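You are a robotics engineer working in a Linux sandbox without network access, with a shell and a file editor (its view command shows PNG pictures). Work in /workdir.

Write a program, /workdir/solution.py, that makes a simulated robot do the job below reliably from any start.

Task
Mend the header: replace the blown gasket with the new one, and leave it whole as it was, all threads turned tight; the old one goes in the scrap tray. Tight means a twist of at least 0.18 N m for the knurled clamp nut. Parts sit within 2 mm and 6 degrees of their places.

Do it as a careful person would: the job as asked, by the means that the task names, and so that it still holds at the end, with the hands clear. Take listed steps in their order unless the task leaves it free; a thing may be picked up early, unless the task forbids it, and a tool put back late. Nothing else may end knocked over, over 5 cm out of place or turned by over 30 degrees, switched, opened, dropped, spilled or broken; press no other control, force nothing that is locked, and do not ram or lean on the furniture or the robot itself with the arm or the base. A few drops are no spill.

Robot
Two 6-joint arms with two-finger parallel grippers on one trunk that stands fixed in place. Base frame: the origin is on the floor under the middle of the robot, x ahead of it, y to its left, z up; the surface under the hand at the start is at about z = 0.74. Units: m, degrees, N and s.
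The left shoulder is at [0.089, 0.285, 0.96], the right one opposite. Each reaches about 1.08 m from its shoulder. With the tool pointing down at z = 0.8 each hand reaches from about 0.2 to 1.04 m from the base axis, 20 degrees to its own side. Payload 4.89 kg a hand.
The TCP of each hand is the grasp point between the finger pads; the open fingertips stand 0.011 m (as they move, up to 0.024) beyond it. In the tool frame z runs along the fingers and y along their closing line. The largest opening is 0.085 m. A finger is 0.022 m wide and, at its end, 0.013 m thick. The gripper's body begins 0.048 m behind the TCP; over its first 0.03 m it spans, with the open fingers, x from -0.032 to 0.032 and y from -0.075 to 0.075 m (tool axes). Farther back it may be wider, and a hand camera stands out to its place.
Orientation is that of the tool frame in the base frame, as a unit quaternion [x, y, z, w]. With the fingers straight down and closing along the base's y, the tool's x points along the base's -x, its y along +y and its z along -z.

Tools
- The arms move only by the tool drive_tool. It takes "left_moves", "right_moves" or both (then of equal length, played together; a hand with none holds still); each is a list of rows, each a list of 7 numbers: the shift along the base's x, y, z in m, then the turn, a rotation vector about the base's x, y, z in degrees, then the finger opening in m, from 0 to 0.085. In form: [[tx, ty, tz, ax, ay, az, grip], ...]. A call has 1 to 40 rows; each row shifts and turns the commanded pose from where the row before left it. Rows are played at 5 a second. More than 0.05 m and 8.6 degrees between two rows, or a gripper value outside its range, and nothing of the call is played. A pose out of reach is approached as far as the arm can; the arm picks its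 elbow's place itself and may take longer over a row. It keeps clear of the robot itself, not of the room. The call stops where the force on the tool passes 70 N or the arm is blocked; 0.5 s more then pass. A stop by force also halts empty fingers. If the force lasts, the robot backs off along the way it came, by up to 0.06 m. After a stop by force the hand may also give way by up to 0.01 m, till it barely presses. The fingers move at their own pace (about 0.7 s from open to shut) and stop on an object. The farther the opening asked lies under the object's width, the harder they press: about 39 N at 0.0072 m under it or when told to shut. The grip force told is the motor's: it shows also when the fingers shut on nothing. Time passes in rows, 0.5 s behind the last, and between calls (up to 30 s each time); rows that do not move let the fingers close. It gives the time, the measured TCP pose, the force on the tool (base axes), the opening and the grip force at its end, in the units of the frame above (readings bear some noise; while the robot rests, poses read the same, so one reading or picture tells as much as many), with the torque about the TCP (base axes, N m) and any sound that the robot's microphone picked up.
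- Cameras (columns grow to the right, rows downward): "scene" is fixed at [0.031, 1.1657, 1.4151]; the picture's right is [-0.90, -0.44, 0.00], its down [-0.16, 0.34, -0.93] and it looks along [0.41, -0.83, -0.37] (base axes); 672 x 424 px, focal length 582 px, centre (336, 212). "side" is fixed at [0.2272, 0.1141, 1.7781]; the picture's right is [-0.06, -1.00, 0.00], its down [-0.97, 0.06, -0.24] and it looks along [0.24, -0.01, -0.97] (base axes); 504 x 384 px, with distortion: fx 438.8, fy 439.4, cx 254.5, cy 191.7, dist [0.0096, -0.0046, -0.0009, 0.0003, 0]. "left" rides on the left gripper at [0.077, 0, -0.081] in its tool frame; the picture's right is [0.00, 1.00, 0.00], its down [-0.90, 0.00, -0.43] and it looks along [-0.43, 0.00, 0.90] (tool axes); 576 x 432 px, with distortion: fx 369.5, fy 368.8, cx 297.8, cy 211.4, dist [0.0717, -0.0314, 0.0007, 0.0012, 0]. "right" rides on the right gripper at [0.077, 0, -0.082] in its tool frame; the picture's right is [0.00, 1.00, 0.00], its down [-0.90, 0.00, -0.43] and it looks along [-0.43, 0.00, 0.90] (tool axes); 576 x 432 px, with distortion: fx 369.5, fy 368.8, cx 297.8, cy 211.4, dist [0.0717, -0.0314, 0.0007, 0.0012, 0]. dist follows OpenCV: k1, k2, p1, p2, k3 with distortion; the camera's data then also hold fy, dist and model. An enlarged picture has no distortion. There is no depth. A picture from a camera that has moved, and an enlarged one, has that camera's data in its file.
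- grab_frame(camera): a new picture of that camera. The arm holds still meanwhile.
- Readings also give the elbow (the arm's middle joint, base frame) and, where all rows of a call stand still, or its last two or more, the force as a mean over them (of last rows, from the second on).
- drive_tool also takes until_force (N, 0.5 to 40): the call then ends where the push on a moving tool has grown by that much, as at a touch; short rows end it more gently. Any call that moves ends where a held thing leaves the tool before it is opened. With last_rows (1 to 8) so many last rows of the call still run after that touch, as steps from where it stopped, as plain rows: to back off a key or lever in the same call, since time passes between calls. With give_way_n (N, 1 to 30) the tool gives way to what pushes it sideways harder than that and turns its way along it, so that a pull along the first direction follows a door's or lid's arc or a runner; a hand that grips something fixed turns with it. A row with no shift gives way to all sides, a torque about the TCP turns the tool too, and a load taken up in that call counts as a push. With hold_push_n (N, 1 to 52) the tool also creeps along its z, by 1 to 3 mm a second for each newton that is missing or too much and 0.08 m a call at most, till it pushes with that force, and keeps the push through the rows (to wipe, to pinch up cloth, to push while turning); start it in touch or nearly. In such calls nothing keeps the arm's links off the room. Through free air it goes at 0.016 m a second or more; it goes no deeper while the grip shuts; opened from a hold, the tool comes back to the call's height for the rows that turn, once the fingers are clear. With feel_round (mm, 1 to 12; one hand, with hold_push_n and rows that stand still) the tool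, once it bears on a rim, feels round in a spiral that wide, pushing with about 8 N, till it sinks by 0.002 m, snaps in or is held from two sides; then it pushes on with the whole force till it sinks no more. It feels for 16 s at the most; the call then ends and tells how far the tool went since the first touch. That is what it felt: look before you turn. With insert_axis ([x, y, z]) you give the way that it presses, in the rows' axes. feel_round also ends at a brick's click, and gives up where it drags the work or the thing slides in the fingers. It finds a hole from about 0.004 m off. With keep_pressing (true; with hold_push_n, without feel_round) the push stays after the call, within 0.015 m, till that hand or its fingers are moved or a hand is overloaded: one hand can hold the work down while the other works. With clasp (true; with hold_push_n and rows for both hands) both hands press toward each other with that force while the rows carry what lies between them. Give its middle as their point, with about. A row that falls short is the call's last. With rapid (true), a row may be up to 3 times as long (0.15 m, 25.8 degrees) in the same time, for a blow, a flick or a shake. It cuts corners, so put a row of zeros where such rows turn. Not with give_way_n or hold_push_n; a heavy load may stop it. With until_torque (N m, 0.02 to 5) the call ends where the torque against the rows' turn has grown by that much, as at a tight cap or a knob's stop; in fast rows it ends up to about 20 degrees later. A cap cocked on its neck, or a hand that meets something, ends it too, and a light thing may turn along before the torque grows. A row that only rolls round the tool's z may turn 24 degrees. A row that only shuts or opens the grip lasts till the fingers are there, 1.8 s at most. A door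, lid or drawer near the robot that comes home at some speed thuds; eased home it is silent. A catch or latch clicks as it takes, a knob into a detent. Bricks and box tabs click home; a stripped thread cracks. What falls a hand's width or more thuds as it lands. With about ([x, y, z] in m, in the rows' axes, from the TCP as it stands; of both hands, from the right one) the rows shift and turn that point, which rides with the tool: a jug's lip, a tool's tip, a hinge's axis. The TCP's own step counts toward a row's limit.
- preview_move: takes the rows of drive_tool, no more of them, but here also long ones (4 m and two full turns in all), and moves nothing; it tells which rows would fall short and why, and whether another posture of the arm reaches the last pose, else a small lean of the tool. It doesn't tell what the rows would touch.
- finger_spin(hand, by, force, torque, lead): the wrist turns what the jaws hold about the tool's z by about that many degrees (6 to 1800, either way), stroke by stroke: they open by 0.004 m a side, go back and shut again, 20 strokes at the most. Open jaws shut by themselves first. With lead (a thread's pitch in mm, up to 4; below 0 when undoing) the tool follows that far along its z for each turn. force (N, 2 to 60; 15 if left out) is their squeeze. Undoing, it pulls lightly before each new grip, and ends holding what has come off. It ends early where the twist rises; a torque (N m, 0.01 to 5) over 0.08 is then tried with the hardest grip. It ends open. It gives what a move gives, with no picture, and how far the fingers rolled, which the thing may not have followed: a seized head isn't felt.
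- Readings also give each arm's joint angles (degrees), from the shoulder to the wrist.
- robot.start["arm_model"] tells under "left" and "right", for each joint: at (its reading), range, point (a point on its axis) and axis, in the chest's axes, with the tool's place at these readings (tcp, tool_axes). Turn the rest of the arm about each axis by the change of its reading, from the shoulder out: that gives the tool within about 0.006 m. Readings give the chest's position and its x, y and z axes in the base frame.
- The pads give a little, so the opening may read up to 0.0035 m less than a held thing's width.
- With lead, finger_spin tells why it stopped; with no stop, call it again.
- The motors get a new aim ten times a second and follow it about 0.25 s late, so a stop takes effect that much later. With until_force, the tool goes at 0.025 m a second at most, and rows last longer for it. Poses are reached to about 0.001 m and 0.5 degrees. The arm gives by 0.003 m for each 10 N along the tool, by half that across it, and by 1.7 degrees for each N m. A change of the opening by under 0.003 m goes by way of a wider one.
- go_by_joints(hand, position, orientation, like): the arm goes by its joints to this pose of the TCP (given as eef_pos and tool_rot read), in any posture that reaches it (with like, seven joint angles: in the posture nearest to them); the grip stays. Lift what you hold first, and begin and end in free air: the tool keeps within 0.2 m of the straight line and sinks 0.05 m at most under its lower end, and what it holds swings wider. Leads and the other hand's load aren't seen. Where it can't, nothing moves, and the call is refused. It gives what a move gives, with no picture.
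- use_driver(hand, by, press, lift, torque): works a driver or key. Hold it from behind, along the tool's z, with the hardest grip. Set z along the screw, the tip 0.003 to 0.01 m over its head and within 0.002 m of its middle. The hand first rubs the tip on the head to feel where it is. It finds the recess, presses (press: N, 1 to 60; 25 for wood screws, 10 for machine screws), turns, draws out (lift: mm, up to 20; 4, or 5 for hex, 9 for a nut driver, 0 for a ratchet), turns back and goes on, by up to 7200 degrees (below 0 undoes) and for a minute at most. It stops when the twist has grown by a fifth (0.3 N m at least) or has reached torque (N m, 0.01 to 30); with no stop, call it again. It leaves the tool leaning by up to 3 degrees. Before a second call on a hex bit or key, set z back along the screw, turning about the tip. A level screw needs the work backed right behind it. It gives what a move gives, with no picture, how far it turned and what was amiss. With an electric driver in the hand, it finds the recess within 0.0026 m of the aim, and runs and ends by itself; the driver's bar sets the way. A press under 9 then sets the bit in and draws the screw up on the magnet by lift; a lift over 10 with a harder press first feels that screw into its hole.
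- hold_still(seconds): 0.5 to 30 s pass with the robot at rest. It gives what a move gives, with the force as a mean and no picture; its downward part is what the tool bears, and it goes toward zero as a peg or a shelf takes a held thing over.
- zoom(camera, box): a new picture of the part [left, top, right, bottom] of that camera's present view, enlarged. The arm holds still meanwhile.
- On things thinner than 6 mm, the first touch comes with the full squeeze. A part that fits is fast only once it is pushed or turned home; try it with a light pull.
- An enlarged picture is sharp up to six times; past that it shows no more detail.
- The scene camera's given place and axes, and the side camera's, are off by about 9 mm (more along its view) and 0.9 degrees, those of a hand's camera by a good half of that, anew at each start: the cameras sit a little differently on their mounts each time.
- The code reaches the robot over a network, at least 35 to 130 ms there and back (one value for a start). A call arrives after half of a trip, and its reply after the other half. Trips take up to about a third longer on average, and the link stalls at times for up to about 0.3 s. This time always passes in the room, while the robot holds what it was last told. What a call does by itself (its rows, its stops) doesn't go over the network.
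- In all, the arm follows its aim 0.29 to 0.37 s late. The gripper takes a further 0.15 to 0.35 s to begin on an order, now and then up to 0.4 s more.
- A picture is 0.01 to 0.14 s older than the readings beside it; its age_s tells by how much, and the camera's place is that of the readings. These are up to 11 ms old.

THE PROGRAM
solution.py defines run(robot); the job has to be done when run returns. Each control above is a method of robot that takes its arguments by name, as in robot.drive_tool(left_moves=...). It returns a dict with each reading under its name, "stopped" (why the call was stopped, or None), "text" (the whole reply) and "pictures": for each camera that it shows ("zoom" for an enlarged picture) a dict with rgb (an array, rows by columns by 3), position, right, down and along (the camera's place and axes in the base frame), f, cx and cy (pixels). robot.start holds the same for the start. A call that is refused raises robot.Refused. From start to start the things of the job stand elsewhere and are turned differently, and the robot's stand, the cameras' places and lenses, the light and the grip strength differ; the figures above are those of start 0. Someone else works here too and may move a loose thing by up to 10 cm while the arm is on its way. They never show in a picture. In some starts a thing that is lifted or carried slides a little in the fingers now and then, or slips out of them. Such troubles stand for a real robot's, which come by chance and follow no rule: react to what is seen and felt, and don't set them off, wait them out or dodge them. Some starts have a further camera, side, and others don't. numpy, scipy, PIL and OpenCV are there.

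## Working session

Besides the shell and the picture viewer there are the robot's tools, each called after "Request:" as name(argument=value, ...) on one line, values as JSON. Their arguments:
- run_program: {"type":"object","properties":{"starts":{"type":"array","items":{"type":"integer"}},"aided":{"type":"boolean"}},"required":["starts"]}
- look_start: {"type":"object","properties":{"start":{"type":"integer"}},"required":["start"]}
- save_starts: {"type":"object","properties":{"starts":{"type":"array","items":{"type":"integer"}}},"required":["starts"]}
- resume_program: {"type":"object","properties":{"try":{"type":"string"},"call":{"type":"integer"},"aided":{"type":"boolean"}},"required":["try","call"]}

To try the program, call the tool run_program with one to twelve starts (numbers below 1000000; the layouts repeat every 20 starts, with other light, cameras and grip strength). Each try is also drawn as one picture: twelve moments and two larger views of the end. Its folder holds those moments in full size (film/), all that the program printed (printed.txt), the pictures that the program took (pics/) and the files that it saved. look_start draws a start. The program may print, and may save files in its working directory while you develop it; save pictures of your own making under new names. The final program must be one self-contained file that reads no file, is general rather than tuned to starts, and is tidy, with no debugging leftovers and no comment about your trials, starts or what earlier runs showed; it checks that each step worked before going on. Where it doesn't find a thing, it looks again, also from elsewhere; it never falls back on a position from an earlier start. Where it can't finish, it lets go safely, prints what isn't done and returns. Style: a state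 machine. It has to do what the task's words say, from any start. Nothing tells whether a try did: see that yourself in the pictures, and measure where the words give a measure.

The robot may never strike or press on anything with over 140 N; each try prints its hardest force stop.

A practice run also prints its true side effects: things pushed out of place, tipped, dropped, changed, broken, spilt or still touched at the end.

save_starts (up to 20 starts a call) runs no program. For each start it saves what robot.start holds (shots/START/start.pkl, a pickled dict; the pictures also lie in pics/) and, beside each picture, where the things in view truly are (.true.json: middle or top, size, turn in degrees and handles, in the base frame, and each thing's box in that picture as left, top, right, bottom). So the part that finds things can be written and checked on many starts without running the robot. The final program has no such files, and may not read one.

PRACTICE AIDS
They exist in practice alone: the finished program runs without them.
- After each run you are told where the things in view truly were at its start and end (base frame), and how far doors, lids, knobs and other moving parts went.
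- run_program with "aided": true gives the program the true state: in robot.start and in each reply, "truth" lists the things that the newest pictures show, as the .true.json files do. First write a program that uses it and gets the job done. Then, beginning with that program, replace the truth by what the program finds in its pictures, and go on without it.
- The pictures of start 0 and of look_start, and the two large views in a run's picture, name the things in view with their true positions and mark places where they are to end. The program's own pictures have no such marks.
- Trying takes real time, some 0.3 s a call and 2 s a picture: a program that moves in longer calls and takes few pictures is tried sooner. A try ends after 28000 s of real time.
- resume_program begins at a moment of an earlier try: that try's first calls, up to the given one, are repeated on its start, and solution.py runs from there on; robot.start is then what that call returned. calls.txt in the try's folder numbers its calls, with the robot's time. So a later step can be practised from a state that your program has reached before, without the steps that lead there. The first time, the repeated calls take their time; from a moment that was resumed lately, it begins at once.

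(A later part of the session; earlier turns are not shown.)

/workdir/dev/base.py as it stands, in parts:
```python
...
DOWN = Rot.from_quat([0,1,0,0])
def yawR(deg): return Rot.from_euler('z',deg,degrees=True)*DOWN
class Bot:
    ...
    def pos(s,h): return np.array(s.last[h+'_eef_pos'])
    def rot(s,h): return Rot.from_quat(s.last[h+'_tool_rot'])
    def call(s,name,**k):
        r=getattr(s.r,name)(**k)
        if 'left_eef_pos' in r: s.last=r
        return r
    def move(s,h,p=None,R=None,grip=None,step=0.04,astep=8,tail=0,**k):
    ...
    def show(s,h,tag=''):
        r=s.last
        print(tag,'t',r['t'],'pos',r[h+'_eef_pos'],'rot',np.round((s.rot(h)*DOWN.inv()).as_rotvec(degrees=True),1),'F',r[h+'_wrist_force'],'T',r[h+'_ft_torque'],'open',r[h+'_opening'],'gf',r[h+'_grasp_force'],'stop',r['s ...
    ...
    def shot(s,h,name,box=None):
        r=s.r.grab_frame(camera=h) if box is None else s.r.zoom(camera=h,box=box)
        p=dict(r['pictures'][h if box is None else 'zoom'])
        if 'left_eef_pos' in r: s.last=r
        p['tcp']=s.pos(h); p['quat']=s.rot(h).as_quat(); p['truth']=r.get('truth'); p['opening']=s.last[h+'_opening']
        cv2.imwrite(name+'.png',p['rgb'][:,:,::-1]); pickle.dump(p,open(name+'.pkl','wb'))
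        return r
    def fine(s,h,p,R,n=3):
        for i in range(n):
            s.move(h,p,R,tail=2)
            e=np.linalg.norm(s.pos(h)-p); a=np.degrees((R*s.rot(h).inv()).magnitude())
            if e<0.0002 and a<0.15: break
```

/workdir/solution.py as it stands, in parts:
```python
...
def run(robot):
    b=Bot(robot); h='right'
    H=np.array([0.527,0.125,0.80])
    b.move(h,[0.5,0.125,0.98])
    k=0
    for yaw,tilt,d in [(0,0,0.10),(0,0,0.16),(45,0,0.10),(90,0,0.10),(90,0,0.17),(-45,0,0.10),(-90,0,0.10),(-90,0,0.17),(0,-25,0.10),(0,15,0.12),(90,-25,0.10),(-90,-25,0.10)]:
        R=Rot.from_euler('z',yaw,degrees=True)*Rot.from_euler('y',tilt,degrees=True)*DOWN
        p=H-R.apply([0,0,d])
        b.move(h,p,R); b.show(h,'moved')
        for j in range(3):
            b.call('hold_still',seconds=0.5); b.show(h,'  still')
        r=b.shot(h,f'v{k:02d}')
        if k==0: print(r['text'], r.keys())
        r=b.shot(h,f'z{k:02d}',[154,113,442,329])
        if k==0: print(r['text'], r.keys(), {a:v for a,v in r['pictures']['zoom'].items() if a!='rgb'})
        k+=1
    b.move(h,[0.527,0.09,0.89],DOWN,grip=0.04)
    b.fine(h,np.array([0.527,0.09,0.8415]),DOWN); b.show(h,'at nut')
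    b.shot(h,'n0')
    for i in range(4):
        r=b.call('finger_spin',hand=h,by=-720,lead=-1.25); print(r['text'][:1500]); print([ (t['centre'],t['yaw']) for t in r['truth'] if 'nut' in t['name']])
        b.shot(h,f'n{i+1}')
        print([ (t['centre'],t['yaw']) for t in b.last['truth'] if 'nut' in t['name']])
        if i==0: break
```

```bash
cd /workdir; ls runs; cat runs/003*/printed.txt | grep -v elbow | cut -c1-400 | head -120
```

```text
002_start0
003_start0
moved t 4.5 pos [0.5271, 0.1236, 0.8996] rot [0.  0.1 0. ] F [-0.6, 0.1, -0.1] T [0.01, 0.02, 0.01] open 0.0852 gf 0.1 stop None
  still t 5.6 pos [0.527, 0.1235, 0.8998] rot [0. 0. 0.] F [-0.4, 0.0, 0.3] T [0.03, -0.03, 0.01] open 0.0852 gf 0.2 stop None
  still t 6.7 pos [0.527, 0.1235, 0.8997] rot [0. 0. 0.] F [1.0, 0.6, 0.6] T [0.0, 0.0, -0.02] open 0.0852 gf 0.0 stop None
  still t 7.8 pos [0.527, 0.1235, 0.8998] rot [0. 0. 0.] F [0.2, -0.9, -1.0] T [0.02, 0.01, 0.0] open 0.0852 gf 0.1 stop None
taken dict_keys(['stopped', 'text', 'taken', 'truth', 'pictures'])
2.02 times; it has an f, cx and cy of its own dict_keys(['stopped', 'text', '2.02 times; it has an f, cx and cy of its own', 'truth', 'pictures']) {'position': array([0.45  , 0.1228, 0.9805]), 'right': array([-4.e-04,  1.e+00, -0.e+00]), 'down': array([9.025e-01, 4.000e-04, 4.306e-01]), 'along': array([ 4.306e-01,  2.000e-04, -9.025e-01]), 'f': 746.2, 'cx': 287.9, 'cy': 198.5, 'age_s': 0.029}
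moved t 10.0 pos [0.5272, 0.1259, 0.9594] rot [0. 0. 0.] F [-0.2, 0.6, -0.2] T [-0.02, -0.01, 0.0] open 0.0852 gf 0.0 stop None
  still t 11.1 pos [0.5272, 0.1259, 0.9594] rot [0. 0. 0.] F [-0.3, 0.1, 0.3] T [0.06, 0.01, 0.02] open 0.0852 gf 0.0 stop None
  still t 12.2 pos [0.5272, 0.1259, 0.9594] rot [0. 0. 0.] F [-0.1, -0.4, -1.1] T [0.02, 0.01, -0.02] open 0.0852 gf 0.1 stop None
  still t 13.3 pos [0.5272, 0.1259, 0.9594] rot [0. 0. 0.] F [0.2, 0.8, -0.2] T [0.02, 0.01, 0.01] open 0.0852 gf 0.1 stop None
moved t 15.4 pos [0.5265, 0.1252, 0.8988] rot [ 0.  -0.1 44.9] F [0.4, -0.3, -0.2] T [-0.01, 0.0, 0.0] open 0.0852 gf 0.1 stop None
  still t 16.5 pos [0.5265, 0.1253, 0.899] rot [ 0.  -0.1 44.9] F [-0.1, 0.1, 1.2] T [-0.01, -0.01, 0.0] open 0.0852 gf 0.1 stop None
  still t 17.6 pos [0.5265, 0.1253, 0.899] rot [ 0.  -0.1 44.8] F [0.6, 0.1, 0.9] T [0.04, 0.0, -0.04] open 0.0852 gf 0.1 stop None
  still t 18.7 pos [0.5265, 0.1253, 0.899] rot [ 0.  -0.1 44.8] F [-0.2, 0.0, -0.6] T [0.01, -0.04, 0.01] open 0.0852 gf 0.1 stop None
moved t 20.8 pos [0.5258, 0.1252, 0.9014] rot [-0.   0.1 90.1] F [0.2, 0.5, 0.4] T [0.0, 0.01, 0.0] open 0.0852 gf 0.0 stop None
  still t 21.9 pos [0.5258, 0.1252, 0.9014] rot [ 0.   0.1 90. ] F [0.2, -0.4, 0.5] T [-0.03, 0.0, 0.02] open 0.0852 gf 0.0 stop None
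  still t 22.9 pos [0.5258, 0.1252, 0.9014] rot [ 0.   0.1 90. ] F [0.1, 1.2, -0.6] T [-0.01, -0.01, 0.03] open 0.0852 gf 0.0 stop None
  still t 24.0 pos [0.5258, 0.1252, 0.9014] rot [ 0.   0.1 90. ] F [-0.1, 0.8, 0.2] T [0.02, -0.01, 0.01] open 0.0852 gf 0.0 stop None
moved t 25.3 pos [0.5267, 0.1252, 0.9697] rot [ 0.1  0.  90. ] F [0.3, -0.1, 0.8] T [-0.01, 0.02, -0.04] open 0.0852 gf 0.0 stop None
  still t 26.4 pos [0.5268, 0.1253, 0.9697] rot [ 0.   0.1 90. ] F [0.2, 0.3, -0.2] T [0.01, 0.03, -0.03] open 0.0852 gf 0.0 stop None
  still t 27.4 pos [0.5268, 0.1253, 0.9697] rot [ 0.   0.1 90. ] F [-0.2, 0.9, 0.4] T [-0.01, -0.02, 0.02] open 0.0852 gf 0.0 stop None
  still t 28.5 pos [0.5268, 0.1253, 0.9697] rot [ 0.   0.1 90. ] F [-0.2, -0.3, 0.4] T [0.02, -0.01, 0.0] open 0.0852 gf 0.2 stop None
moved t 32.8 pos [0.5271, 0.1245, 0.8996] rot [ -0.1   0.1 -44.7] F [0.4, -0.9, 0.7] T [0.02, -0.01, 0.01] open 0.0852 gf 0.0 stop None
  still t 33.9 pos [0.5272, 0.1244, 0.8997] rot [ -0.1   0.1 -44.7] F [-0.2, 0.1, -0.1] T [-0.04, -0.01, 0.01] open 0.0852 gf 0.1 stop None
  still t 35.0 pos [0.5272, 0.1244, 0.8997] rot [ -0.1   0.1 -44.7] F [-0.5, -0.5, 0.1] T [0.0, -0.05, -0.02] open 0.0852 gf 0.1 stop None
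  still t 36.0 pos [0.5272, 0.1244, 0.8997] rot [ -0.1   0.1 -44.7] F [0.0, -0.6, -0.2] T [0.01, 0.02, 0.02] open 0.0852 gf 0.0 stop None
moved t 38.1 pos [0.5271, 0.1246, 0.8998] rot [  0.   -0.1 -90.2] F [0.5, -0.1, 0.0] T [-0.02, 0.0, 0.03] open 0.0852 gf 0.0 stop None
  still t 39.2 pos [0.5272, 0.1247, 0.8995] rot [  0.   -0.1 -90.2] F [-0.6, -0.4, 0.3] T [0.02, 0.01, 0.02] open 0.0852 gf 0.0 stop None
  still t 40.3 pos [0.5272, 0.1247, 0.8995] rot [  0.   -0.1 -90.2] F [1.1, -0.7, -0.2] T [0.03, 0.0, 0.02] open 0.0852 gf 0.0 stop None
  still t 41.4 pos [0.5272, 0.1247, 0.8995] rot [  0.   -0.1 -90.2] F [-0.6, 0.2, -0.9] T [-0.01, -0.01, -0.01] open 0.0852 gf 0.1 stop None
moved t 42.7 pos [0.5272, 0.1248, 0.9694] rot [  0.1  -0.3 -90.2] F [-0.6, 1.1, 0.5] T [-0.01, -0.02, -0.03] open 0.0852 gf 0.1 stop None
  still t 43.8 pos [0.5272, 0.1249, 0.9694] rot [  0.   -0.1 -90.2] F [-0.4, -0.6, 0.6] T [-0.01, 0.01, 0.01] open 0.0852 gf 0.0 stop None
  still t 44.8 pos [0.5272, 0.1249, 0.9694] rot [  0.   -0.1 -90.2] F [-0.1, -0.2, -0.8] T [-0.01, 0.01, -0.01] open 0.0852 gf 0.1 stop None
  still t 45.9 pos [0.5272, 0.1249, 0.9694] rot [  0.   -0.1 -90.2] F [0.3, -0.4, 0.2] T [0.01, 0.0, 0.01] open 0.0852 gf 0.1 stop None
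moved t 49.2 pos [0.4844, 0.1251, 0.8915] rot [ -0.2 -25.4   0.1] F [0.6, 0.7, -0.6] T [0.01, 0.0, 0.0] open 0.0852 gf 0.1 stop None
  still t 50.3 pos [0.4842, 0.1252, 0.8914] rot [ -0.2 -25.3   0. ] F [0.1, 0.4, -0.6] T [-0.02, -0.01, 0.0] open 0.0852 gf 0.0 stop None
  still t 51.3 pos [0.4842, 0.1252, 0.8914] rot [ -0.2 -25.3   0. ] F [0.0, -1.4, -0.3] T [0.01, -0.01, -0.02] open 0.0852 gf 0.1 stop None
  still t 52.4 pos [0.4842, 0.1252, 0.8914] rot [ -0.2 -25.3   0. ] F [0.6, 0.1, 0.2] T [-0.04, 0.01, 0.03] open 0.0852 gf 0.0 stop None
moved t 54.6 pos [0.5588, 0.1251, 0.9164] rot [ 0.2 15.3  0.1] F [0.5, 0.4, 0.2] T [0.05, 0.03, 0.0] open 0.0852 gf 0.1 stop None
  still t 55.6 pos [0.5588, 0.1252, 0.9167] rot [ 0.1 15.3  0.1] F [-0.1, 0.2, 0.1] T [-0.01, 0.03, -0.05] open 0.0852 gf 0.0 stop None
  still t 56.8 pos [0.5588, 0.1252, 0.9167] rot [ 0.1 15.3  0.1] F [-0.7, 0.5, 0.0] T [-0.01, -0.01, -0.06] open 0.0852 gf 0.1 stop None
  still t 57.9 pos [0.5588, 0.1252, 0.9167] rot [ 0.1 15.3  0.1] F [-0.2, -0.1, -0.1] T [0.04, -0.01, 0.0] open 0.0852 gf 0.1 stop None
moved t 61.4 pos [0.5279, 0.0814, 0.8899] rot [ 19.5 -19.9  88.3] F [0.4, 0.8, -0.5] T [0.0, 0.03, -0.03] open 0.0852 gf 0.0 stop None
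  still t 62.5 pos [0.5279, 0.0813, 0.8897] rot [ 19.5 -19.7  88.2] F [0.3, 0.6, -0.6] T [-0.02, 0.03, 0.04] open 0.0852 gf 0.2 stop None
  still t 63.6 pos [0.5279, 0.0813, 0.8897] rot [ 19.5 -19.7  88.2] F [0.4, -0.4, 0.3] T [0.01, -0.01, 0.01] open 0.0852 gf 0.0 stop None
  still t 64.7 pos [0.5279, 0.0813, 0.8897] rot [ 19.5 -19.7  88.2] F [-0.1, 0.5, 0.0] T [-0.02, -0.02, -0.01] open 0.0852 gf 0.0 stop None
moved t 70.2 pos [0.5275, 0.1667, 0.8896] rot [-19.7 -20.  -88. ] F [-0.2, -0.1, -0.5] T [-0.01, -0.01, 0.01] open 0.0852 gf 0.1 stop None
  still t 71.3 pos [0.5275, 0.1666, 0.8895] rot [-19.8 -20.  -87.9] F [-0.6, 0.3, 0.8] T [-0.06, -0.02, -0.01] open 0.0852 gf 0.0 stop None
  still t 72.3 pos [0.5275, 0.1666, 0.8895] rot [-19.8 -20.  -87.9] F [0.2, 0.4, -0.1] T [0.02, 0.02, 0.01] open 0.0852 gf 0.1 stop None
  still t 73.4 pos [0.5275, 0.1666, 0.8895] rot [-19.8 -20.  -87.9] F [-0.1, 0.2, 0.2] T [0.0, 0.0, -0.01] open 0.0852 gf 0.1 stop None
at nut t 80.8 pos [0.5269, 0.0896, 0.8413] rot [0.  0.1 0.1] F [-0.5, -0.1, 0.5] T [0.01, -0.02, 0.02] open 0.0399 gf 0.0 stop None
t: 134.5
left_eef_pos: [0.6913, 0.4184, 1.0692]
left_tool_rot: [0.0, 1.0, 0.0, 0.0]
left_wrist_force: [0.6, 0.3, 0.2]
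left_mean force: [-0.12, -0.31, 0.04]
left_ft_torque: [0.04, 0.03, -0.01]
left_opening: 0.0853
left_grasp_force: 0.1
left_joint angles: [-12.1, 17.6, 0.0, 80.3, 97.9, 90.0, -12.1]
right_eef_pos: [0.5269, 0.0897, 0.8449]
right_tool_rot: [1.0, -0.002, -0.002, -0.003]
right_wrist_force: [-0.3, 0.2, 0.2]
right_mean force: [0.12, -0.03, 0.0]
right_ft_torque: [0.01, -0.03, 0.02]
right_opening: 0.0387
right_grasp_force: 0.0
right_joint angles: [36.2, 36.2, 0.0, 87.3, 123.6, 89.6, -143.6]
chest position: [0.0, -0.0, 0.9602]
chest axes: [[1.0, 0.0, 0.0], [0.0, 1.0, 0.0], [0.0, 0.0, 1.0]]
fingers rolled: -720.0
strokes: 5
[([0.527, 0.16, 0.823], -90.0), ([0.527, 0.09, 0.825], -90.0)]
[([0.527, 0.16, 0.823], -90.0), ([0.527, 0.09, 0.825], -90.0)]
```

```bash
cd /workdir/runs/003_start0; python3 -c "
import cv2,numpy as np
for p in 'vz':
    ims=[cv2.imread(f'{p}{i:02d}.png') for i in range(12)]
    cv2.imwrite(f'/workdir/pics/m_{p}.png',np.vstack([np.hstack(ims[j*3:j*3+3]) for j in range(4)]))
cv2.imwrite('/workdir/pics/m_n.png',np.hstack([cv2.imread('n0.png'),cv2.imread('n1.png')]))
"; tail -5 calls.txt
```

```text
76 79.5 s drive_tool
77 80.8 s drive_tool
78 80.9 s grab_frame
79 134.5 s finger_spin
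80 134.5 s grab_frame
```

View /workdir/pics/m_z.png

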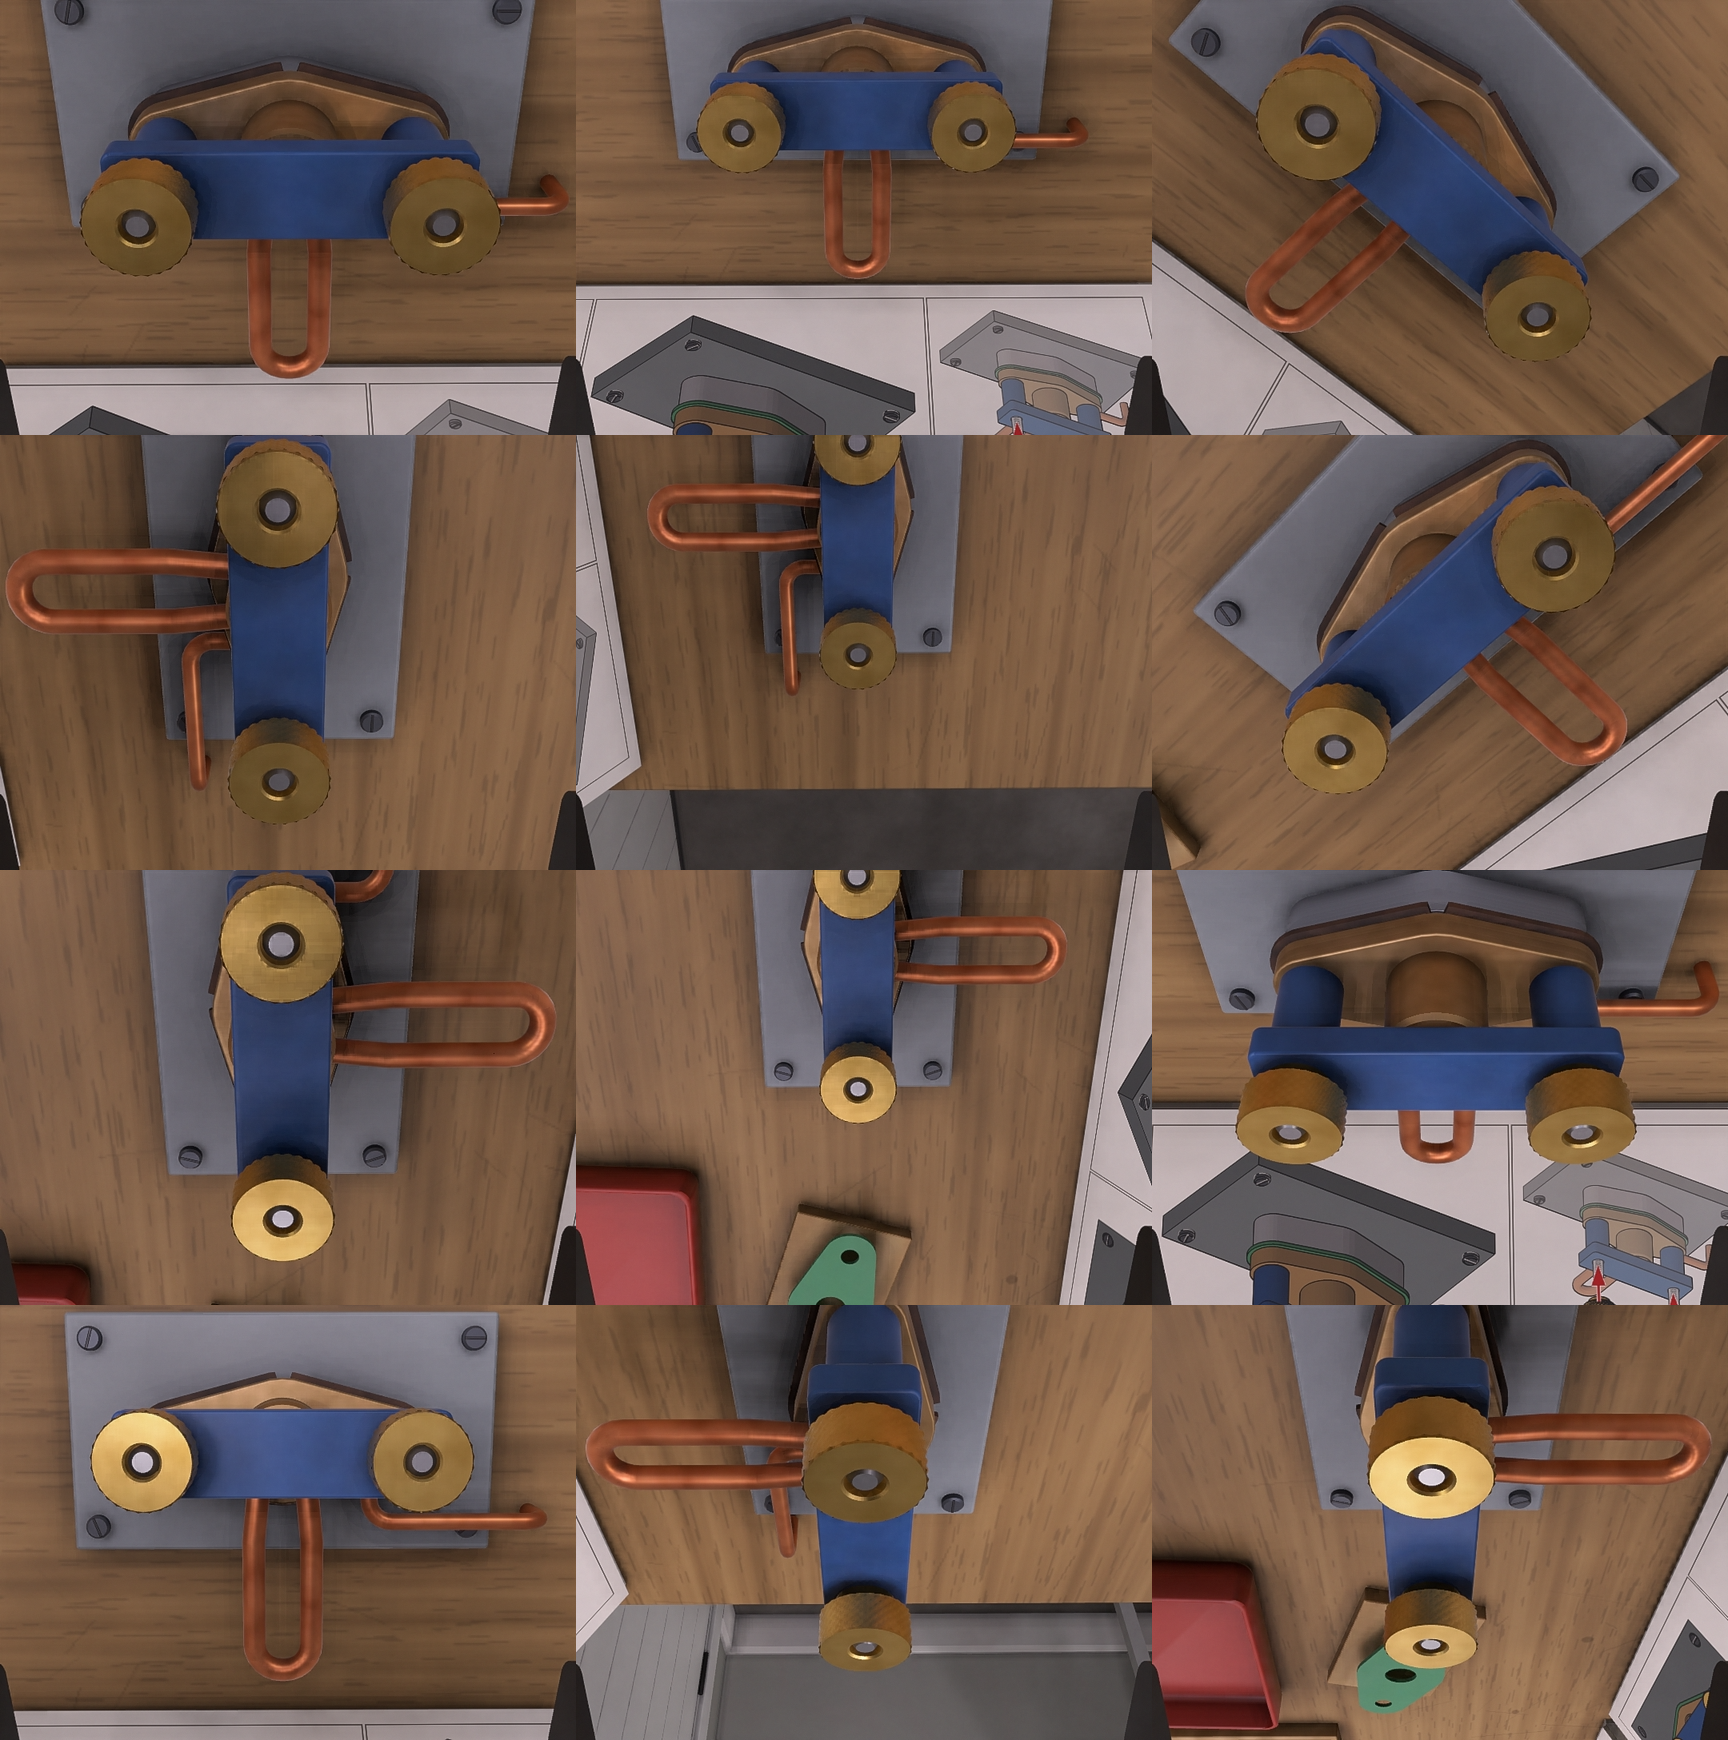

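View /workdir/pics/m_n.png

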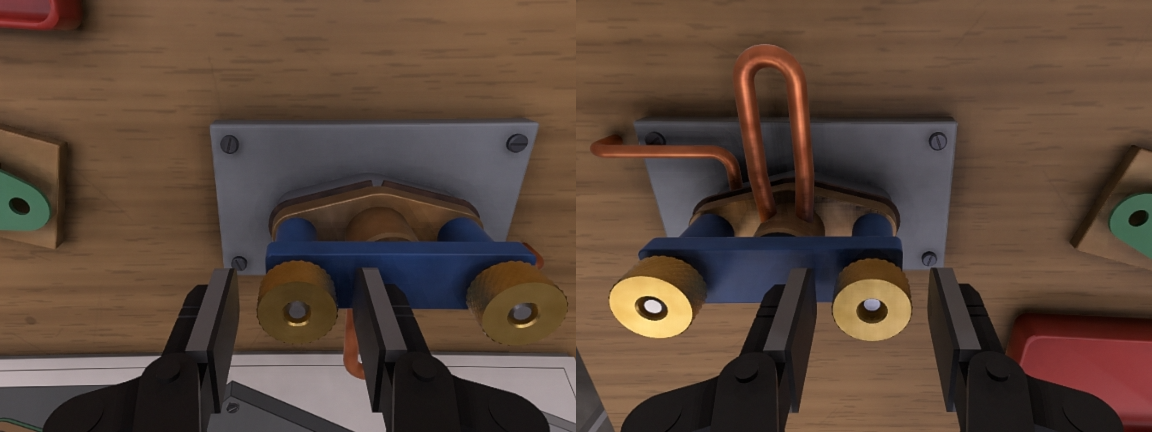

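```bash
cd /workdir; cat > dev/e3.py <<'EOF'
def brief(r,h='right'):
    return ' | '.join(l for l in r['text'].split('\n') if not l.startswith(('left','chest')) and 'elbow' not in l)
def run(robot):
    b=Bot(robot); h='right'
    for i in range(4):
        r=b.call('finger_spin',hand=h,by=-1440,lead=-1.25); print(brief(r)); print([ (t['centre'],t['yaw']) for t in r['truth'] if 'nut' in t['name']])
        b.shot(h,f'n{i+1}')
        print([ (t['centre'],t['yaw']) for t in b.last['truth'] if 'nut' in t['name']])
        if r['right_grasp_force']>3: break
    b.grip[h]=0.02
    b.move(h,b.pos(h)+[0,0,0.03]); b.show(h)
    b.shot(h,'lift')
EOF
cat dev/base.py dev/e3.py > solution.py
```

```text
(no output)
```

Request:
resume_program(try="003_start0", call=79, aided=true)

```text
start 0: the program ran to its end; ended at 311 s after 8 calls; force stops 0; side effects: wh nut1 is still touched; picture: runs/004_start0/film.png
truly, at the start (base frame, m): new gasket middle [0.512, -0.073, 0.759], turned -107.0 degrees; header casting middle [0.556, 0.125, 0.788], turned -90.0 degrees; clamp yoke middle [0.527, 0.125, 0.798], turned -90.0 degrees; knurled clamp nut middle [0.527, 0.16, 0.823], turned -90.0 degrees; knurled clamp nut middle [0.527, 0.09, 0.823], turned -90.0 degrees; blown gasket middle [0.527, 0.125, 0.771], turned -90.0 degrees; scrap tray top [0.395, -0.066, 0.744], turned -93.0 degrees; whistle lever middle [0.433, -0.259, 0.764], turned -90.0 degrees; gasket rest middle [0.512, -0.073, 0.749], turned -107.0 degrees; valve spring middle [0.363, -0.21, 0.759], turned -90.0 degrees; steel ball middle [0.363, -0.26, 0.761], turned -90.0 degrees; scrap tray middle [0.395, -0.066, 0.751], turned -93.0 degrees; valve plunger middle [0.363, -0.315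, 0.763], turned -90.0 degrees; acorn nut middle [0.439, -0.363, 0.763], turned -90.0 degrees; whistle leaflet middle [0.731, -0.385, 0.873], turned -90.0 degrees; wet header leaflet middle [0.731, 0.055, 0.873], turned -90.0 degrees
truly, at the end (base frame, m): new gasket middle [0.512, -0.073, 0.759], turned -107.0 degrees; header casting middle [0.556, 0.125, 0.788], turned -90.0 degrees; clamp yoke middle [0.527, 0.125, 0.798], turned -90.0 degrees; knurled clamp nut middle [0.527, 0.16, 0.823], turned -90.0 degrees; knurled clamp nut middle [0.528, 0.091, 0.867], turned -116.0 degrees; blown gasket middle [0.527, 0.125, 0.771], turned -90.0 degrees; scrap tray top [0.395, -0.066, 0.744], turned -93.0 degrees; wet header leaflet middle [0.731, 0.055, 0.873], turned -90.0 degrees; gasket rest middle [0.512, -0.073, 0.749], turned -107.0 degrees; scrap tray middle [0.395, -0.066, 0.751], turned -93.0 degrees; valve spring middle [0.363, -0.21, 0.759], turned -90.0 degrees; whistle lever middle [0.433, -0.259, 0.764], turned -90.0 degrees; steel ball middle [0.363, -0.26, 0.761], turned -90.0 degrees
t: 198.9 | right_eef_pos: [0.527, 0.0902, 0.8463] | right_tool_rot: [0.997, 0.083, -0.008, 0.003] | right_wrist_force: [-0.6, 0.9, 0.3] | right_mean force: [-0.08, -0.08, -0.11] | right_ft_torque: [0.01, 0.01, 0.0] | right_opening: 0.0384 | right_grasp_force: 0.1 | right_joint angles: [36.3, 36.5, 0.0, 86.2, 121.7, 89.8, -153.2] | fingers rolled: -730.0 | strokes: 5
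[([0.527, 0.16, 0.823], -90.0), ([0.527, 0.09, 0.828], -81.0)]
[([0.527, 0.16, 0.823], -90.0), ([0.527, 0.09, 0.828], -81.0)]
t: 264.3 | right_eef_pos: [0.5274, 0.09, 0.8485] | right_tool_rot: [0.997, 0.083, -0.001, 0.004] | right_wrist_force: [-0.3, -0.4, -0.4] | right_mean force: [0.11, 0.15, -0.19] | right_ft_torque: [0.0, 0.0, -0.01] | right_opening: 0.039 | right_grasp_force: 0.0 | right_joint angles: [36.5, 36.1, 0.0, 86.7, 122.6, 90.3, -153.1] | fingers rolled: -720.0 | strokes: 5
[([0.527, 0.16, 0.823], -90.0), ([0.527, 0.09, 0.83], -81.0)]
[([0.527, 0.16, 0.823], -90.0), ([0.527, 0.09, 0.83], -81.0)]
t: 309.1 | right_eef_pos: [0.527, 0.0908, 0.8546] | right_tool_rot: [0.996, 0.089, 0.002, 0.005] | right_wrist_force: [0.1, 0.3, -0.5] | right_ft_torque: [-0.03, -0.01, 0.03] | right_opening: 0.0256 | right_grasp_force: 38.4 | right_joint angles: [36.6, 35.7, 0.0, 86.5, 122.1, 90.6, -153.6] | fingers rolled: -361.0 | strokes: 5 | stopped: it has come off its thread and is still held
[([0.527, 0.16, 0.823], -90.0), ([0.527, 0.091, 0.836], -116.0)]
[([0.527, 0.16, 0.823], -90.0), ([0.527, 0.091, 0.836], -116.0)]
 t 310.7 pos [0.5274, 0.0911, 0.8854] rot [   0.3   -0.9 -169.8] F [0.1, 0.2, 0.0] T [0.06, 0.01, 0.02] open 0.0256 gf 24.1 stop None
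```

```bash
cd /workdir; ls runs
```

```text
002_start0
003_start0
004_start0
```

```bash
cd /workdir; cat > dev/cam.py <<'EOF'
import numpy as np, cv2, pickle
from scipy.spatial.transform import Rotation as Rot
from scipy.optimize import least_squares
class View:
    def __init__(s,p,err=np.zeros(6)):
        s.p=p; s.rgb=p['rgb']
        A=np.array([p['right'],p['down'],p['along']],float).T
        u,_,vt=np.linalg.svd(A); s.R0=u@vt; s.c0=np.array(p['position'],float)
        s.K=np.array([[p['f'],0,p['cx']-.5],[0,p.get('fy',p['f']),p['cy']-.5],[0,0,1.]])
        s.dist=np.array(p.get('dist',np.zeros(5)),float)
        s.set(err)
    def set(s,err):
        s.c=s.c0+s.R0@err[:3]; s.R=s.R0@Rot.from_rotvec(err[3:]).as_matrix(); return s
    def project(s,P):
        q=(np.asarray(P)-s.c)@s.R; x=q[...,0]/q[...,2]; y=q[...,1]/q[...,2]
        k1,k2,p1,p2,k3=s.dist; r2=x*x+y*y; g=1+r2*(k1+r2*(k2+r2*k3))
        xd=x*g+2*p1*x*y+p2*(r2+2*x*x); yd=y*g+p1*(r2+2*y*y)+2*p2*x*y
        return np.stack([s.K[0,0]*xd+s.K[0,2],s.K[1,1]*yd+s.K[1,2]],-1)
    def norm(s,uv):
        n=cv2.undistortPoints(np.asarray(uv,float).reshape(-1,1,2),s.K,s.dist).reshape(-1,2)
        return np.c_[n,np.ones(len(n))]
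    def rays(s,uv): return s.norm(uv)@s.R.T
    def hit(s,uv,z):
        d=s.rays(uv); return s.c+d*((z-s.c[2])/d[:,2])[:,None]
    def ortho(s,c,z,half,res,yaw=0):
        # picture up = +x, picture left = +y
        n=int(2*half[0]/res); m=int(2*half[1]/res)
        X,Y=np.meshgrid(half[0]-(np.arange(n)+.5)*res,half[1]-(np.arange(m)+.5)*res,indexing='ij')
        P=np.stack([X+c[0],Y+c[1],np.full_like(X,z)],-1); uv=s.project(P).astype(np.float32)
        return cv2.remap(s.rgb,uv[...,0],uv[...,1],cv2.INTER_CUBIC)
def load(f,err=np.zeros(6)): return View(pickle.load(open(f,'rb')),err)
EOF
cat > dev/ba.py <<'EOF'
import sys,time; sys.path.insert(0,'/workdir/dev')
from cam import *
def feats(v):
    g=cv2.cvtColor(v.rgb,cv2.COLOR_RGB2GRAY)
    k,d=cv2.SIFT_create(1500,contrastThreshold=0.008,enable_precise_upscale=True).detectAndCompute(g,None)
    return v.norm([q.pt for q in k]),d
def resid(err,views,pairs):
    for v in views: v.set(err)
    out=[]
    for i,j,a,b in pairs:
        da=a@views[i].R.T; db=b@views[j].R.T; t=views[j].c-views[i].c
        e=np.einsum('ij,ij->i',np.cross(da,db),np.broadcast_to(t,da.shape))
        la=np.cross(db,t)@views[i].R; lb=np.cross(t,da)@views[j].R
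        out.append(e/np.sqrt((la[:,:2]**2).sum(1)+(lb[:,:2]**2).sum(1)))
    return np.concatenate(out)*370
def calib(views):
    F=[feats(v) for v in views]; pairs=[]
    for i in range(len(views)):
        for j in range(i):
            if np.linalg.norm(views[i].c0-views[j].c0)<0.01: continue
            m=[a for a,b in cv2.BFMatcher().knnMatch(F[i][1],F[j][1],k=2) if a.distance<0.7*b.distance]
            if len(m)>8: pairs.append((i,j,F[i][0][[a.queryIdx for a in m]],F[j][0][[a.trainIdx for a in m]]))
    err=np.zeros(6)
    for sc in (8,3,1,0.4):
        r=least_squares(resid,err,args=(views,pairs),loss='cauchy',f_scale=sc,x_scale=[.001]*3+[.003]*3); err=r.x
    res=resid(err,views,pairs)
    cov=np.linalg.inv(r.jac.T@r.jac)*0.3**2
    print(len(res),(abs(res)<1).sum(),'mad',np.median(abs(res)).round(3),'err mm',(err[:3]*1e3).round(2),'deg',np.degrees(err[3:]).round(3),'sd',(np.sqrt(np.diag(cov))*1e3).round(2))
    return err
if __name__=='__main__':
    D='/workdir/runs/003_start0/'
    for names in ([f'v{i:02d}' for i in range(12)],[f'z{i:02d}' for i in range(12)],[f'{a}{i:02d}' for i in range(12) for a in 'vz'],[f'v{i:02d}' for i in (0,1,3,6,8)],[f'v{i:02d}' for i in (0,1,2,5,9)]):
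        t=time.time(); err=calib([load(D+n+'.pkl') for n in names]); print(time.time()-t, list(err))
EOF
python3 dev/ba.py
```

```text
5369 3185 mad 0.509 err mm [-0.1  -2.79 -1.06] deg [-0.293  0.339  0.065] sd [0.06 0.06 0.13 0.18 0.24 0.36]
7.308607816696167 [np.float64(-0.00010423667053997971), np.float64(-0.002785052609786918), np.float64(-0.0010612321571257547), np.float64(-0.005108136750886837), np.float64(0.005924409765233901), np.float64(0.0011278897700159)]
1777 939 mad 0.732 err mm [ 0.06 -3.12 -1.29] deg [-0.366  0.337 -0.055] sd [0.1  0.23 0.37 0.78 0.43 0.64]
5.8095011711120605 [np.float64(6.0547959413828475e-05), np.float64(-0.003115649605004169), np.float64(-0.0012898702728954508), np.float64(-0.006387507138996191), np.float64(0.005877848764443469), np.float64(-0.000967858997795594)]
11188 5932 mad 0.746 err mm [-0.02 -2.9  -0.97] deg [-0.309  0.329  0.04 ] sd [0.04 0.05 0.1  0.15 0.18 0.28]
26.373355627059937 [np.float64(-2.1751434848699647e-05), np.float64(-0.0028995561155298047), np.float64(-0.0009706516321757419), np.float64(-0.005386342532165078), np.float64(0.005748956837496914), np.float64(0.0006966596289158248)]
946 587 mad 0.453 err mm [ 0.16 -3.1  -0.21] deg [-0.278  0.269  0.235] sd [0.17 0.16 0.41 0.42 0.72 1.04]
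2.0824623107910156 [np.float64(0.00015762660185545999), np.float64(-0.003103394435134517), np.float64(-0.00021453798056609365), np.float64(-0.004860532806473403), np.float64(0.004692654686584749), np.float64(0.004105159173468941)]
1318 911 mad 0.325 err mm [ 0.   -2.54 -1.23] deg [-0.305  0.329  0.027] sd [0.16 0.12 0.28 0.38 0.72 1.14]
1.9081976413726807 [np.float64(2.295536694275942e-06), np.float64(-0.002543214220256541), np.float64(-0.0012335520182108282), np.float64(-0.005326502621582014), np.float64(0.005733479877868679), np.float64(0.0004646463479017626)]
```

```bash
cd /workdir; cat > dev/o1.py <<'EOF'
import sys; sys.path.insert(0,'/workdir/dev')
from cam import *
E0=np.array([-0.0001,-0.00279,-0.00106,-0.00511,0.00592,0.00113])
def grid(im,half,res,step=0.01):
    im=im.copy()
    for a in np.arange(-0.2,0.2,step):
        r=int(round((half[0]-a)/res-.5)); c=int(round((half[1]-a)/res-.5))
        col=np.array((255,255,0) if abs(a)<1e-6 else (255,255,255))
        if 0<=r<im.shape[0]: im[r]=im[r]*0.7+0.3*col
        if 0<=c<im.shape[1]: im[:,c]=im[:,c]*0.7+0.3*col
    return im
def sheet(D,items,c,half,res,cols,out,err=E0):
    ims=[]
    for n,z in items:
        im=grid(load(D+n+'.pkl',err).ortho(c,z,half,res),half,res); cv2.putText(im,f'{n} z={z}',(4,16),0,0.5,(0,255,0),1); ims.append(im)
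    while len(ims)%cols: ims.append(ims[0]*0)
    cv2.imwrite(out,np.vstack([np.hstack(ims[j:j+cols]) for j in range(0,len(ims),cols)])[:,:,::-1])
if __name__=='__main__':
    D='/workdir/runs/003_start0/'
    sheet(D,[('z00',.831),('z09',.831),('z03',.831),('z06',.831),('v00',.748),('v09',.748),('v03',.748),('v06',.748)],(0.527,0.125),(0.05,0.08),0.0002,2,'/workdir/pics/o.png')
EOF
python3 dev/o1.py
```

```text
(no output)
```

View /workdir/pics/o.png

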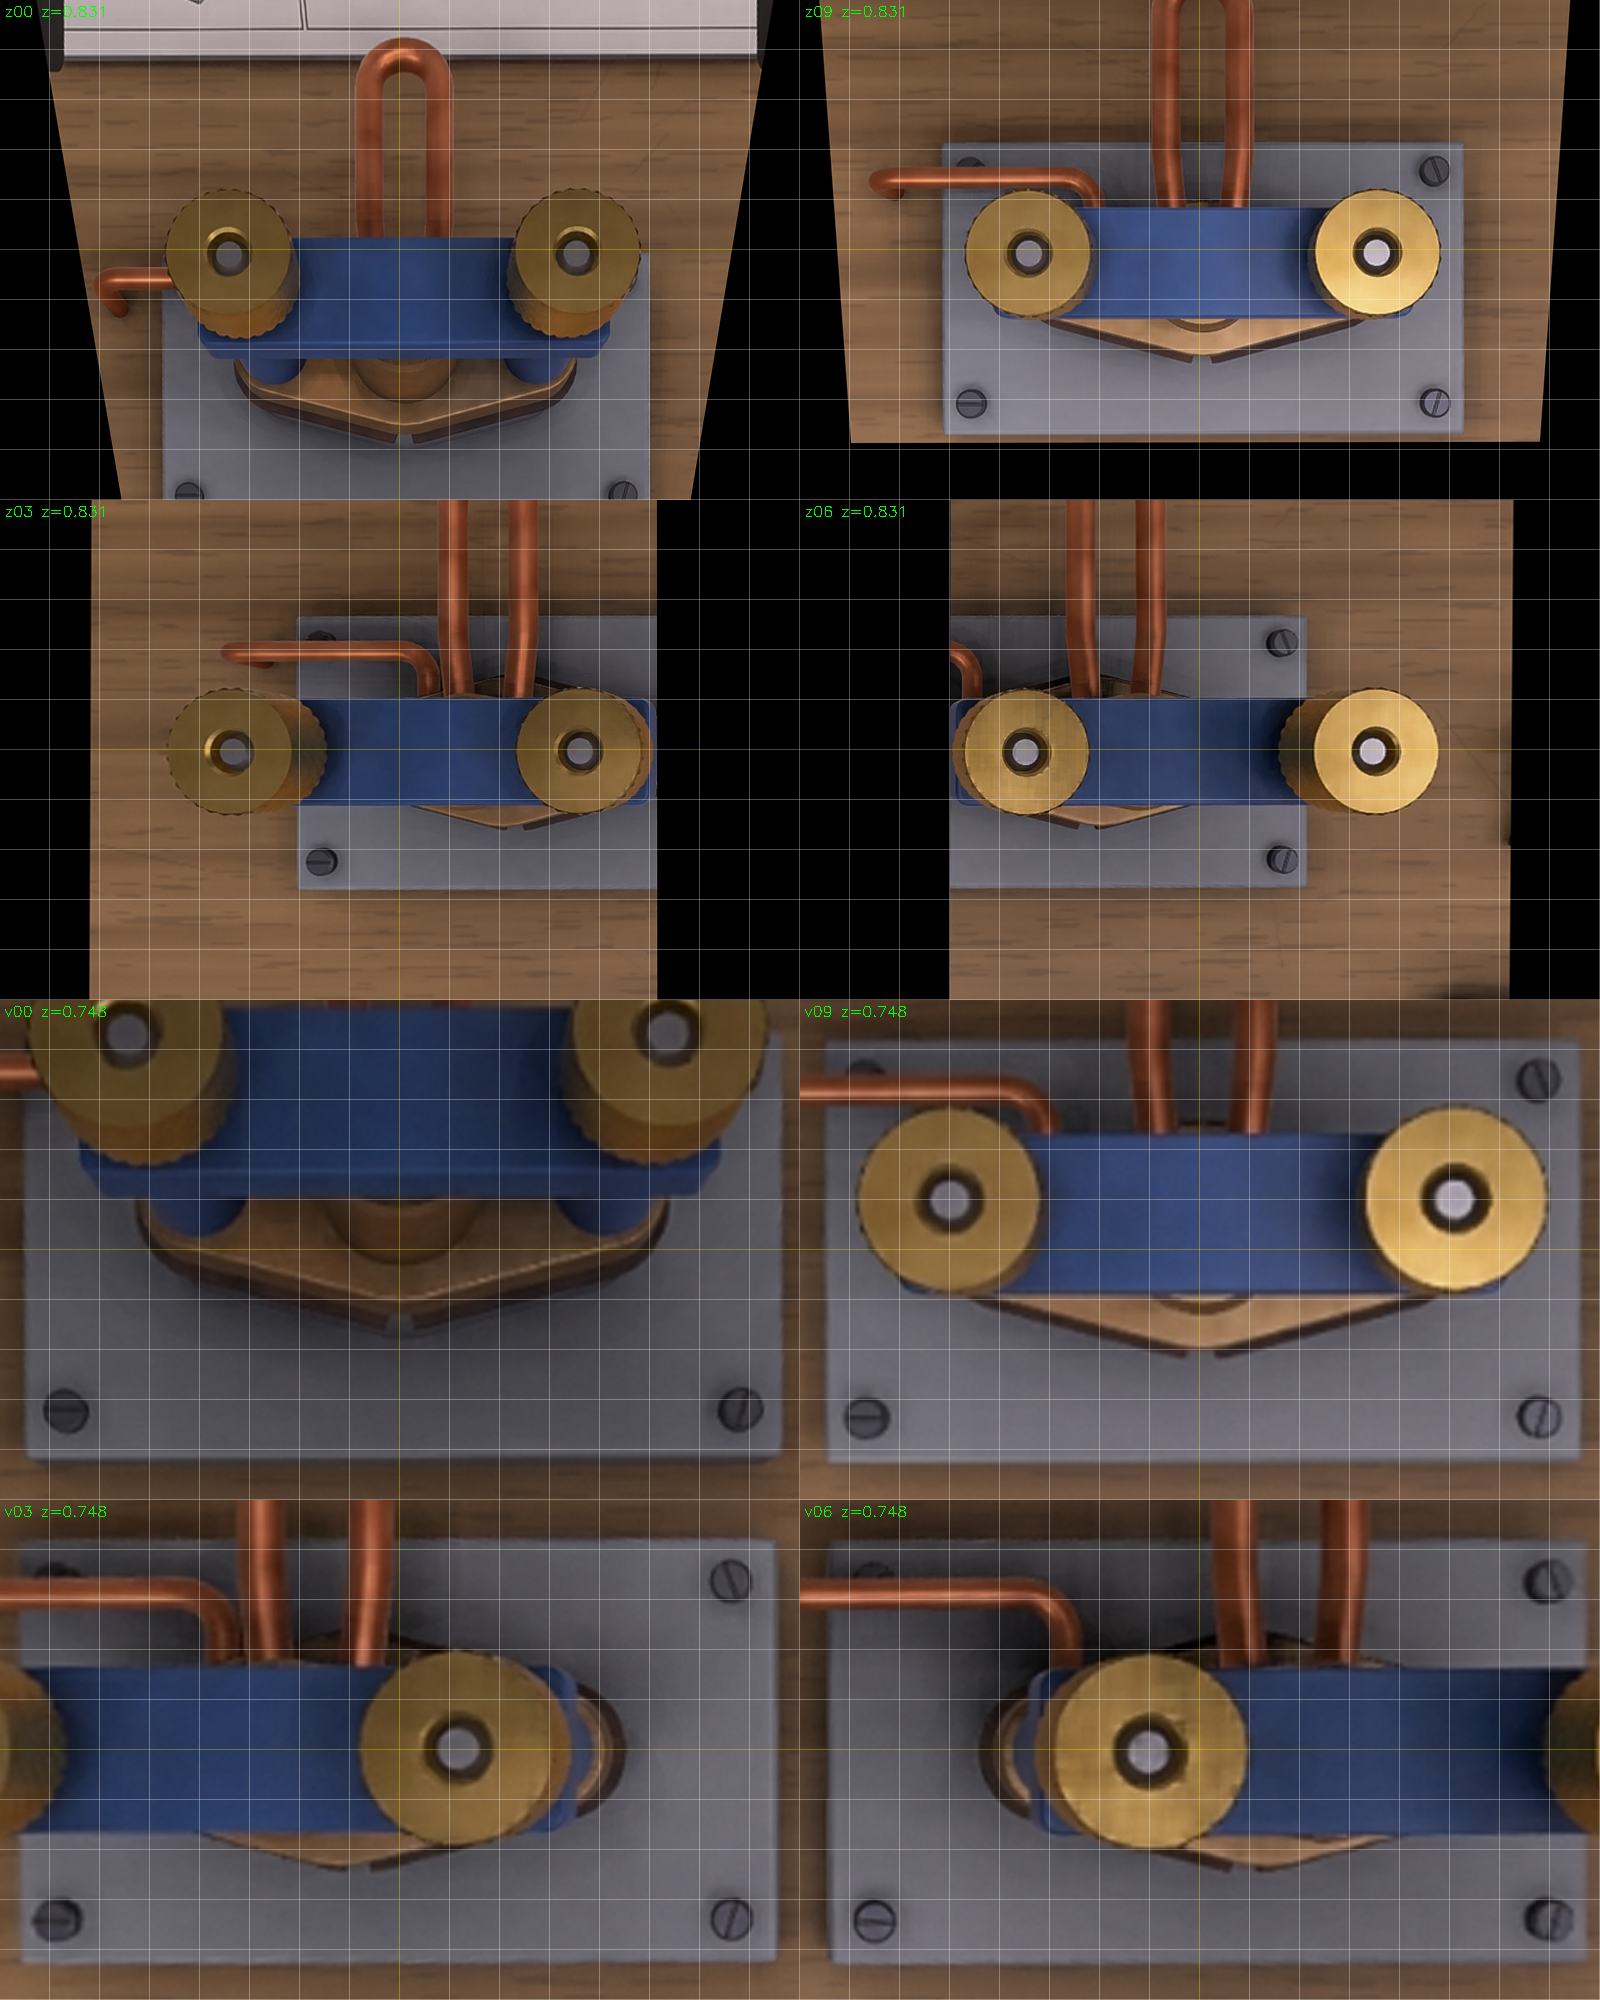

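```bash
cd /workdir; cat >> dev/base.py <<'EOF'
    def rows(s,h,rows,**k):
        s.grip[h]=rows[-1][6]
        return s.call('drive_tool',**{h+'_moves':[[float(x) for x in r] for r in rows]},**k)
    def yaw(s,h):
        return (s.rot(h)*DOWN.inv()).as_euler('zyx',degrees=True)[0]
    def truth(s,name):
        return [(t['centre'],t['yaw'],t['tilt']) for t in s.last.get('truth',[]) if name in t['name'] and 'centre' in t]
def brief(r,h='right'):
    return ' | '.join(l for l in r['text'].split('\n') if not l.startswith(('left','chest')) and 'elbow' not in l)
EOF
cat > dev/e4.py <<'EOF'
h='right'
def undo(b,xy,slow):
    b.move(h,[*xy,0.89],yawR(-90),grip=0.036)
    b.move(h,[*xy,0.89],yawR(-190))
    b.fine(h,np.array([*xy,0.8417]),yawR(-190)); b.show(h,'at nut')
    b.rows(h,[[0,0,0,0,0,0,0.016]]); b.show(h,'shut')
    done=0
    if slow:
        for i in range(8):
            b.rows(h,[[0,0,0,0,0,1.0,0.016]]); b.show(h,'creep')
        done=8
    z=0.8417
    for k in range(9):
        a=300-done; done=0
        dz=1.25e-3*a/360
        r=b.rows(h,[[0,0,dz/13,0,0,a/13,0.016]]*13); b.show(h,f'stroke {k}'); print(b.truth('clamp nut'))
        z+=dz
        if k>=5:
            r=b.rows(h,[[0,0,0.001,0,0,0,0.016]]*4,until_force=5); b.show(h,'pull'); print(b.truth('clamp nut'))
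            if not r['stopped']: break
            b.rows(h,[[0,0,z-b.pos(h)[2],0,0,0,0.016]])
        b.rows(h,[[0,0,0,0,0,0,0.036]]+[[0,0,0,0,0,-300/13,0.036]]*13+[[0,0,0,0,0,0,0.016]]); b.show(h,'back')
    b.grip[h]=0.016
    b.move(h,b.pos(h)+[0,0,0.025]); b.show(h,'up')
def put(b,xy,z,R,opening):
    p=b.pos(h); b.move(h,[*xy,p[2]],R); b.move(h,[*xy,z+0.006],R); b.show(h,'above')
    r=b.rows(h,[[0,0,-0.001,0,0,0,b.grip[h]]]*12,until_force=4); b.show(h,'touch')
    b.rows(h,[[0,0,0,0,0,0,opening]]); b.move(h,[*xy,0.89]); b.show(h,'left')
def run(robot):
    b=Bot(robot)
    b.move(h,[0.42,0.06,0.9])
    for w in (0.085,0.056,0.044,0.026,0.01):
        b.move(h,[0.42,0.06,0.772],grip=w); 
        r=b.rows(h,[[0,0,-0.001,0,0,0,w]]*30,until_force=3); b.show(h,f'table {w}')
        r=b.call('hold_still',seconds=0.5); print(brief(r))
        b.move(h,[0.42,0.06,0.772])
    b.move(h,[0.42,0.06,0.89])
    undo(b,(0.5267,0.0897),True)
    b.move(h,None,DOWN); b.shot(h,'nut_held'); b.shot(h,'nut_heldz',[198,240,398,390])
    put(b,(0.42,0.06),0.767,DOWN,0.04)
    undo(b,(0.5267,0.1597),False)
    b.move(h,None,DOWN)
    put(b,(0.37,0.06),0.767,DOWN,0.04)
    b.shot(h,'nuts'); print(b.truth('clamp nut'))
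    b.move(h,[0.527,0.125,0.89],yawR(90),grip=0.04,tail=2); b.shot(h,'yoke0'); b.shot(h,'yoke0z',[100,80,476,362])
    b.fine(h,np.array([0.5267,0.1247,0.8305]),yawR(90)); b.show(h,'at yoke'); b.shot(h,'yoke1')
    b.rows(h,[[0,0,0,0,0,0,0.014]]); b.show(h,'shut')
    for i in range(6):
        b.rows(h,[[0,0,0.002,0,0,0,0.014]]*5,until_force=10); b.show(h,'lift'); print(b.truth('yoke'),b.truth('casting'))
    b.shot(h,'yoke2'); b.shot(h,'yoke2z',[130,180,466,432])
    put(b,(0.41,0.17),0.7895,yawR(90),0.045)
    b.shot(h,'yoke3'); print(b.truth('yoke'))
    k=0; H=np.array([0.535,0.125,0.79])
    for yaw,tilt,d in [(0,0,0.11),(0,15,0.12),(0,-35,0.10),(90,-40,0.11),(90,0,0.11),(-90,-40,0.11),(-90,0,0.11)]:
        R=Rot.from_euler('z',yaw,degrees=True)*Rot.from_euler('y',tilt,degrees=True)*DOWN
        b.move(h,H-R.apply([0,0,d])+[0,0,0.01],R,tail=3,grip=0.085)
        b.shot(h,f'c{k}',[130,85,466,337]); k+=1
EOF
cat dev/base.py dev/e4.py > solution.py
```

```text
(no output)
```

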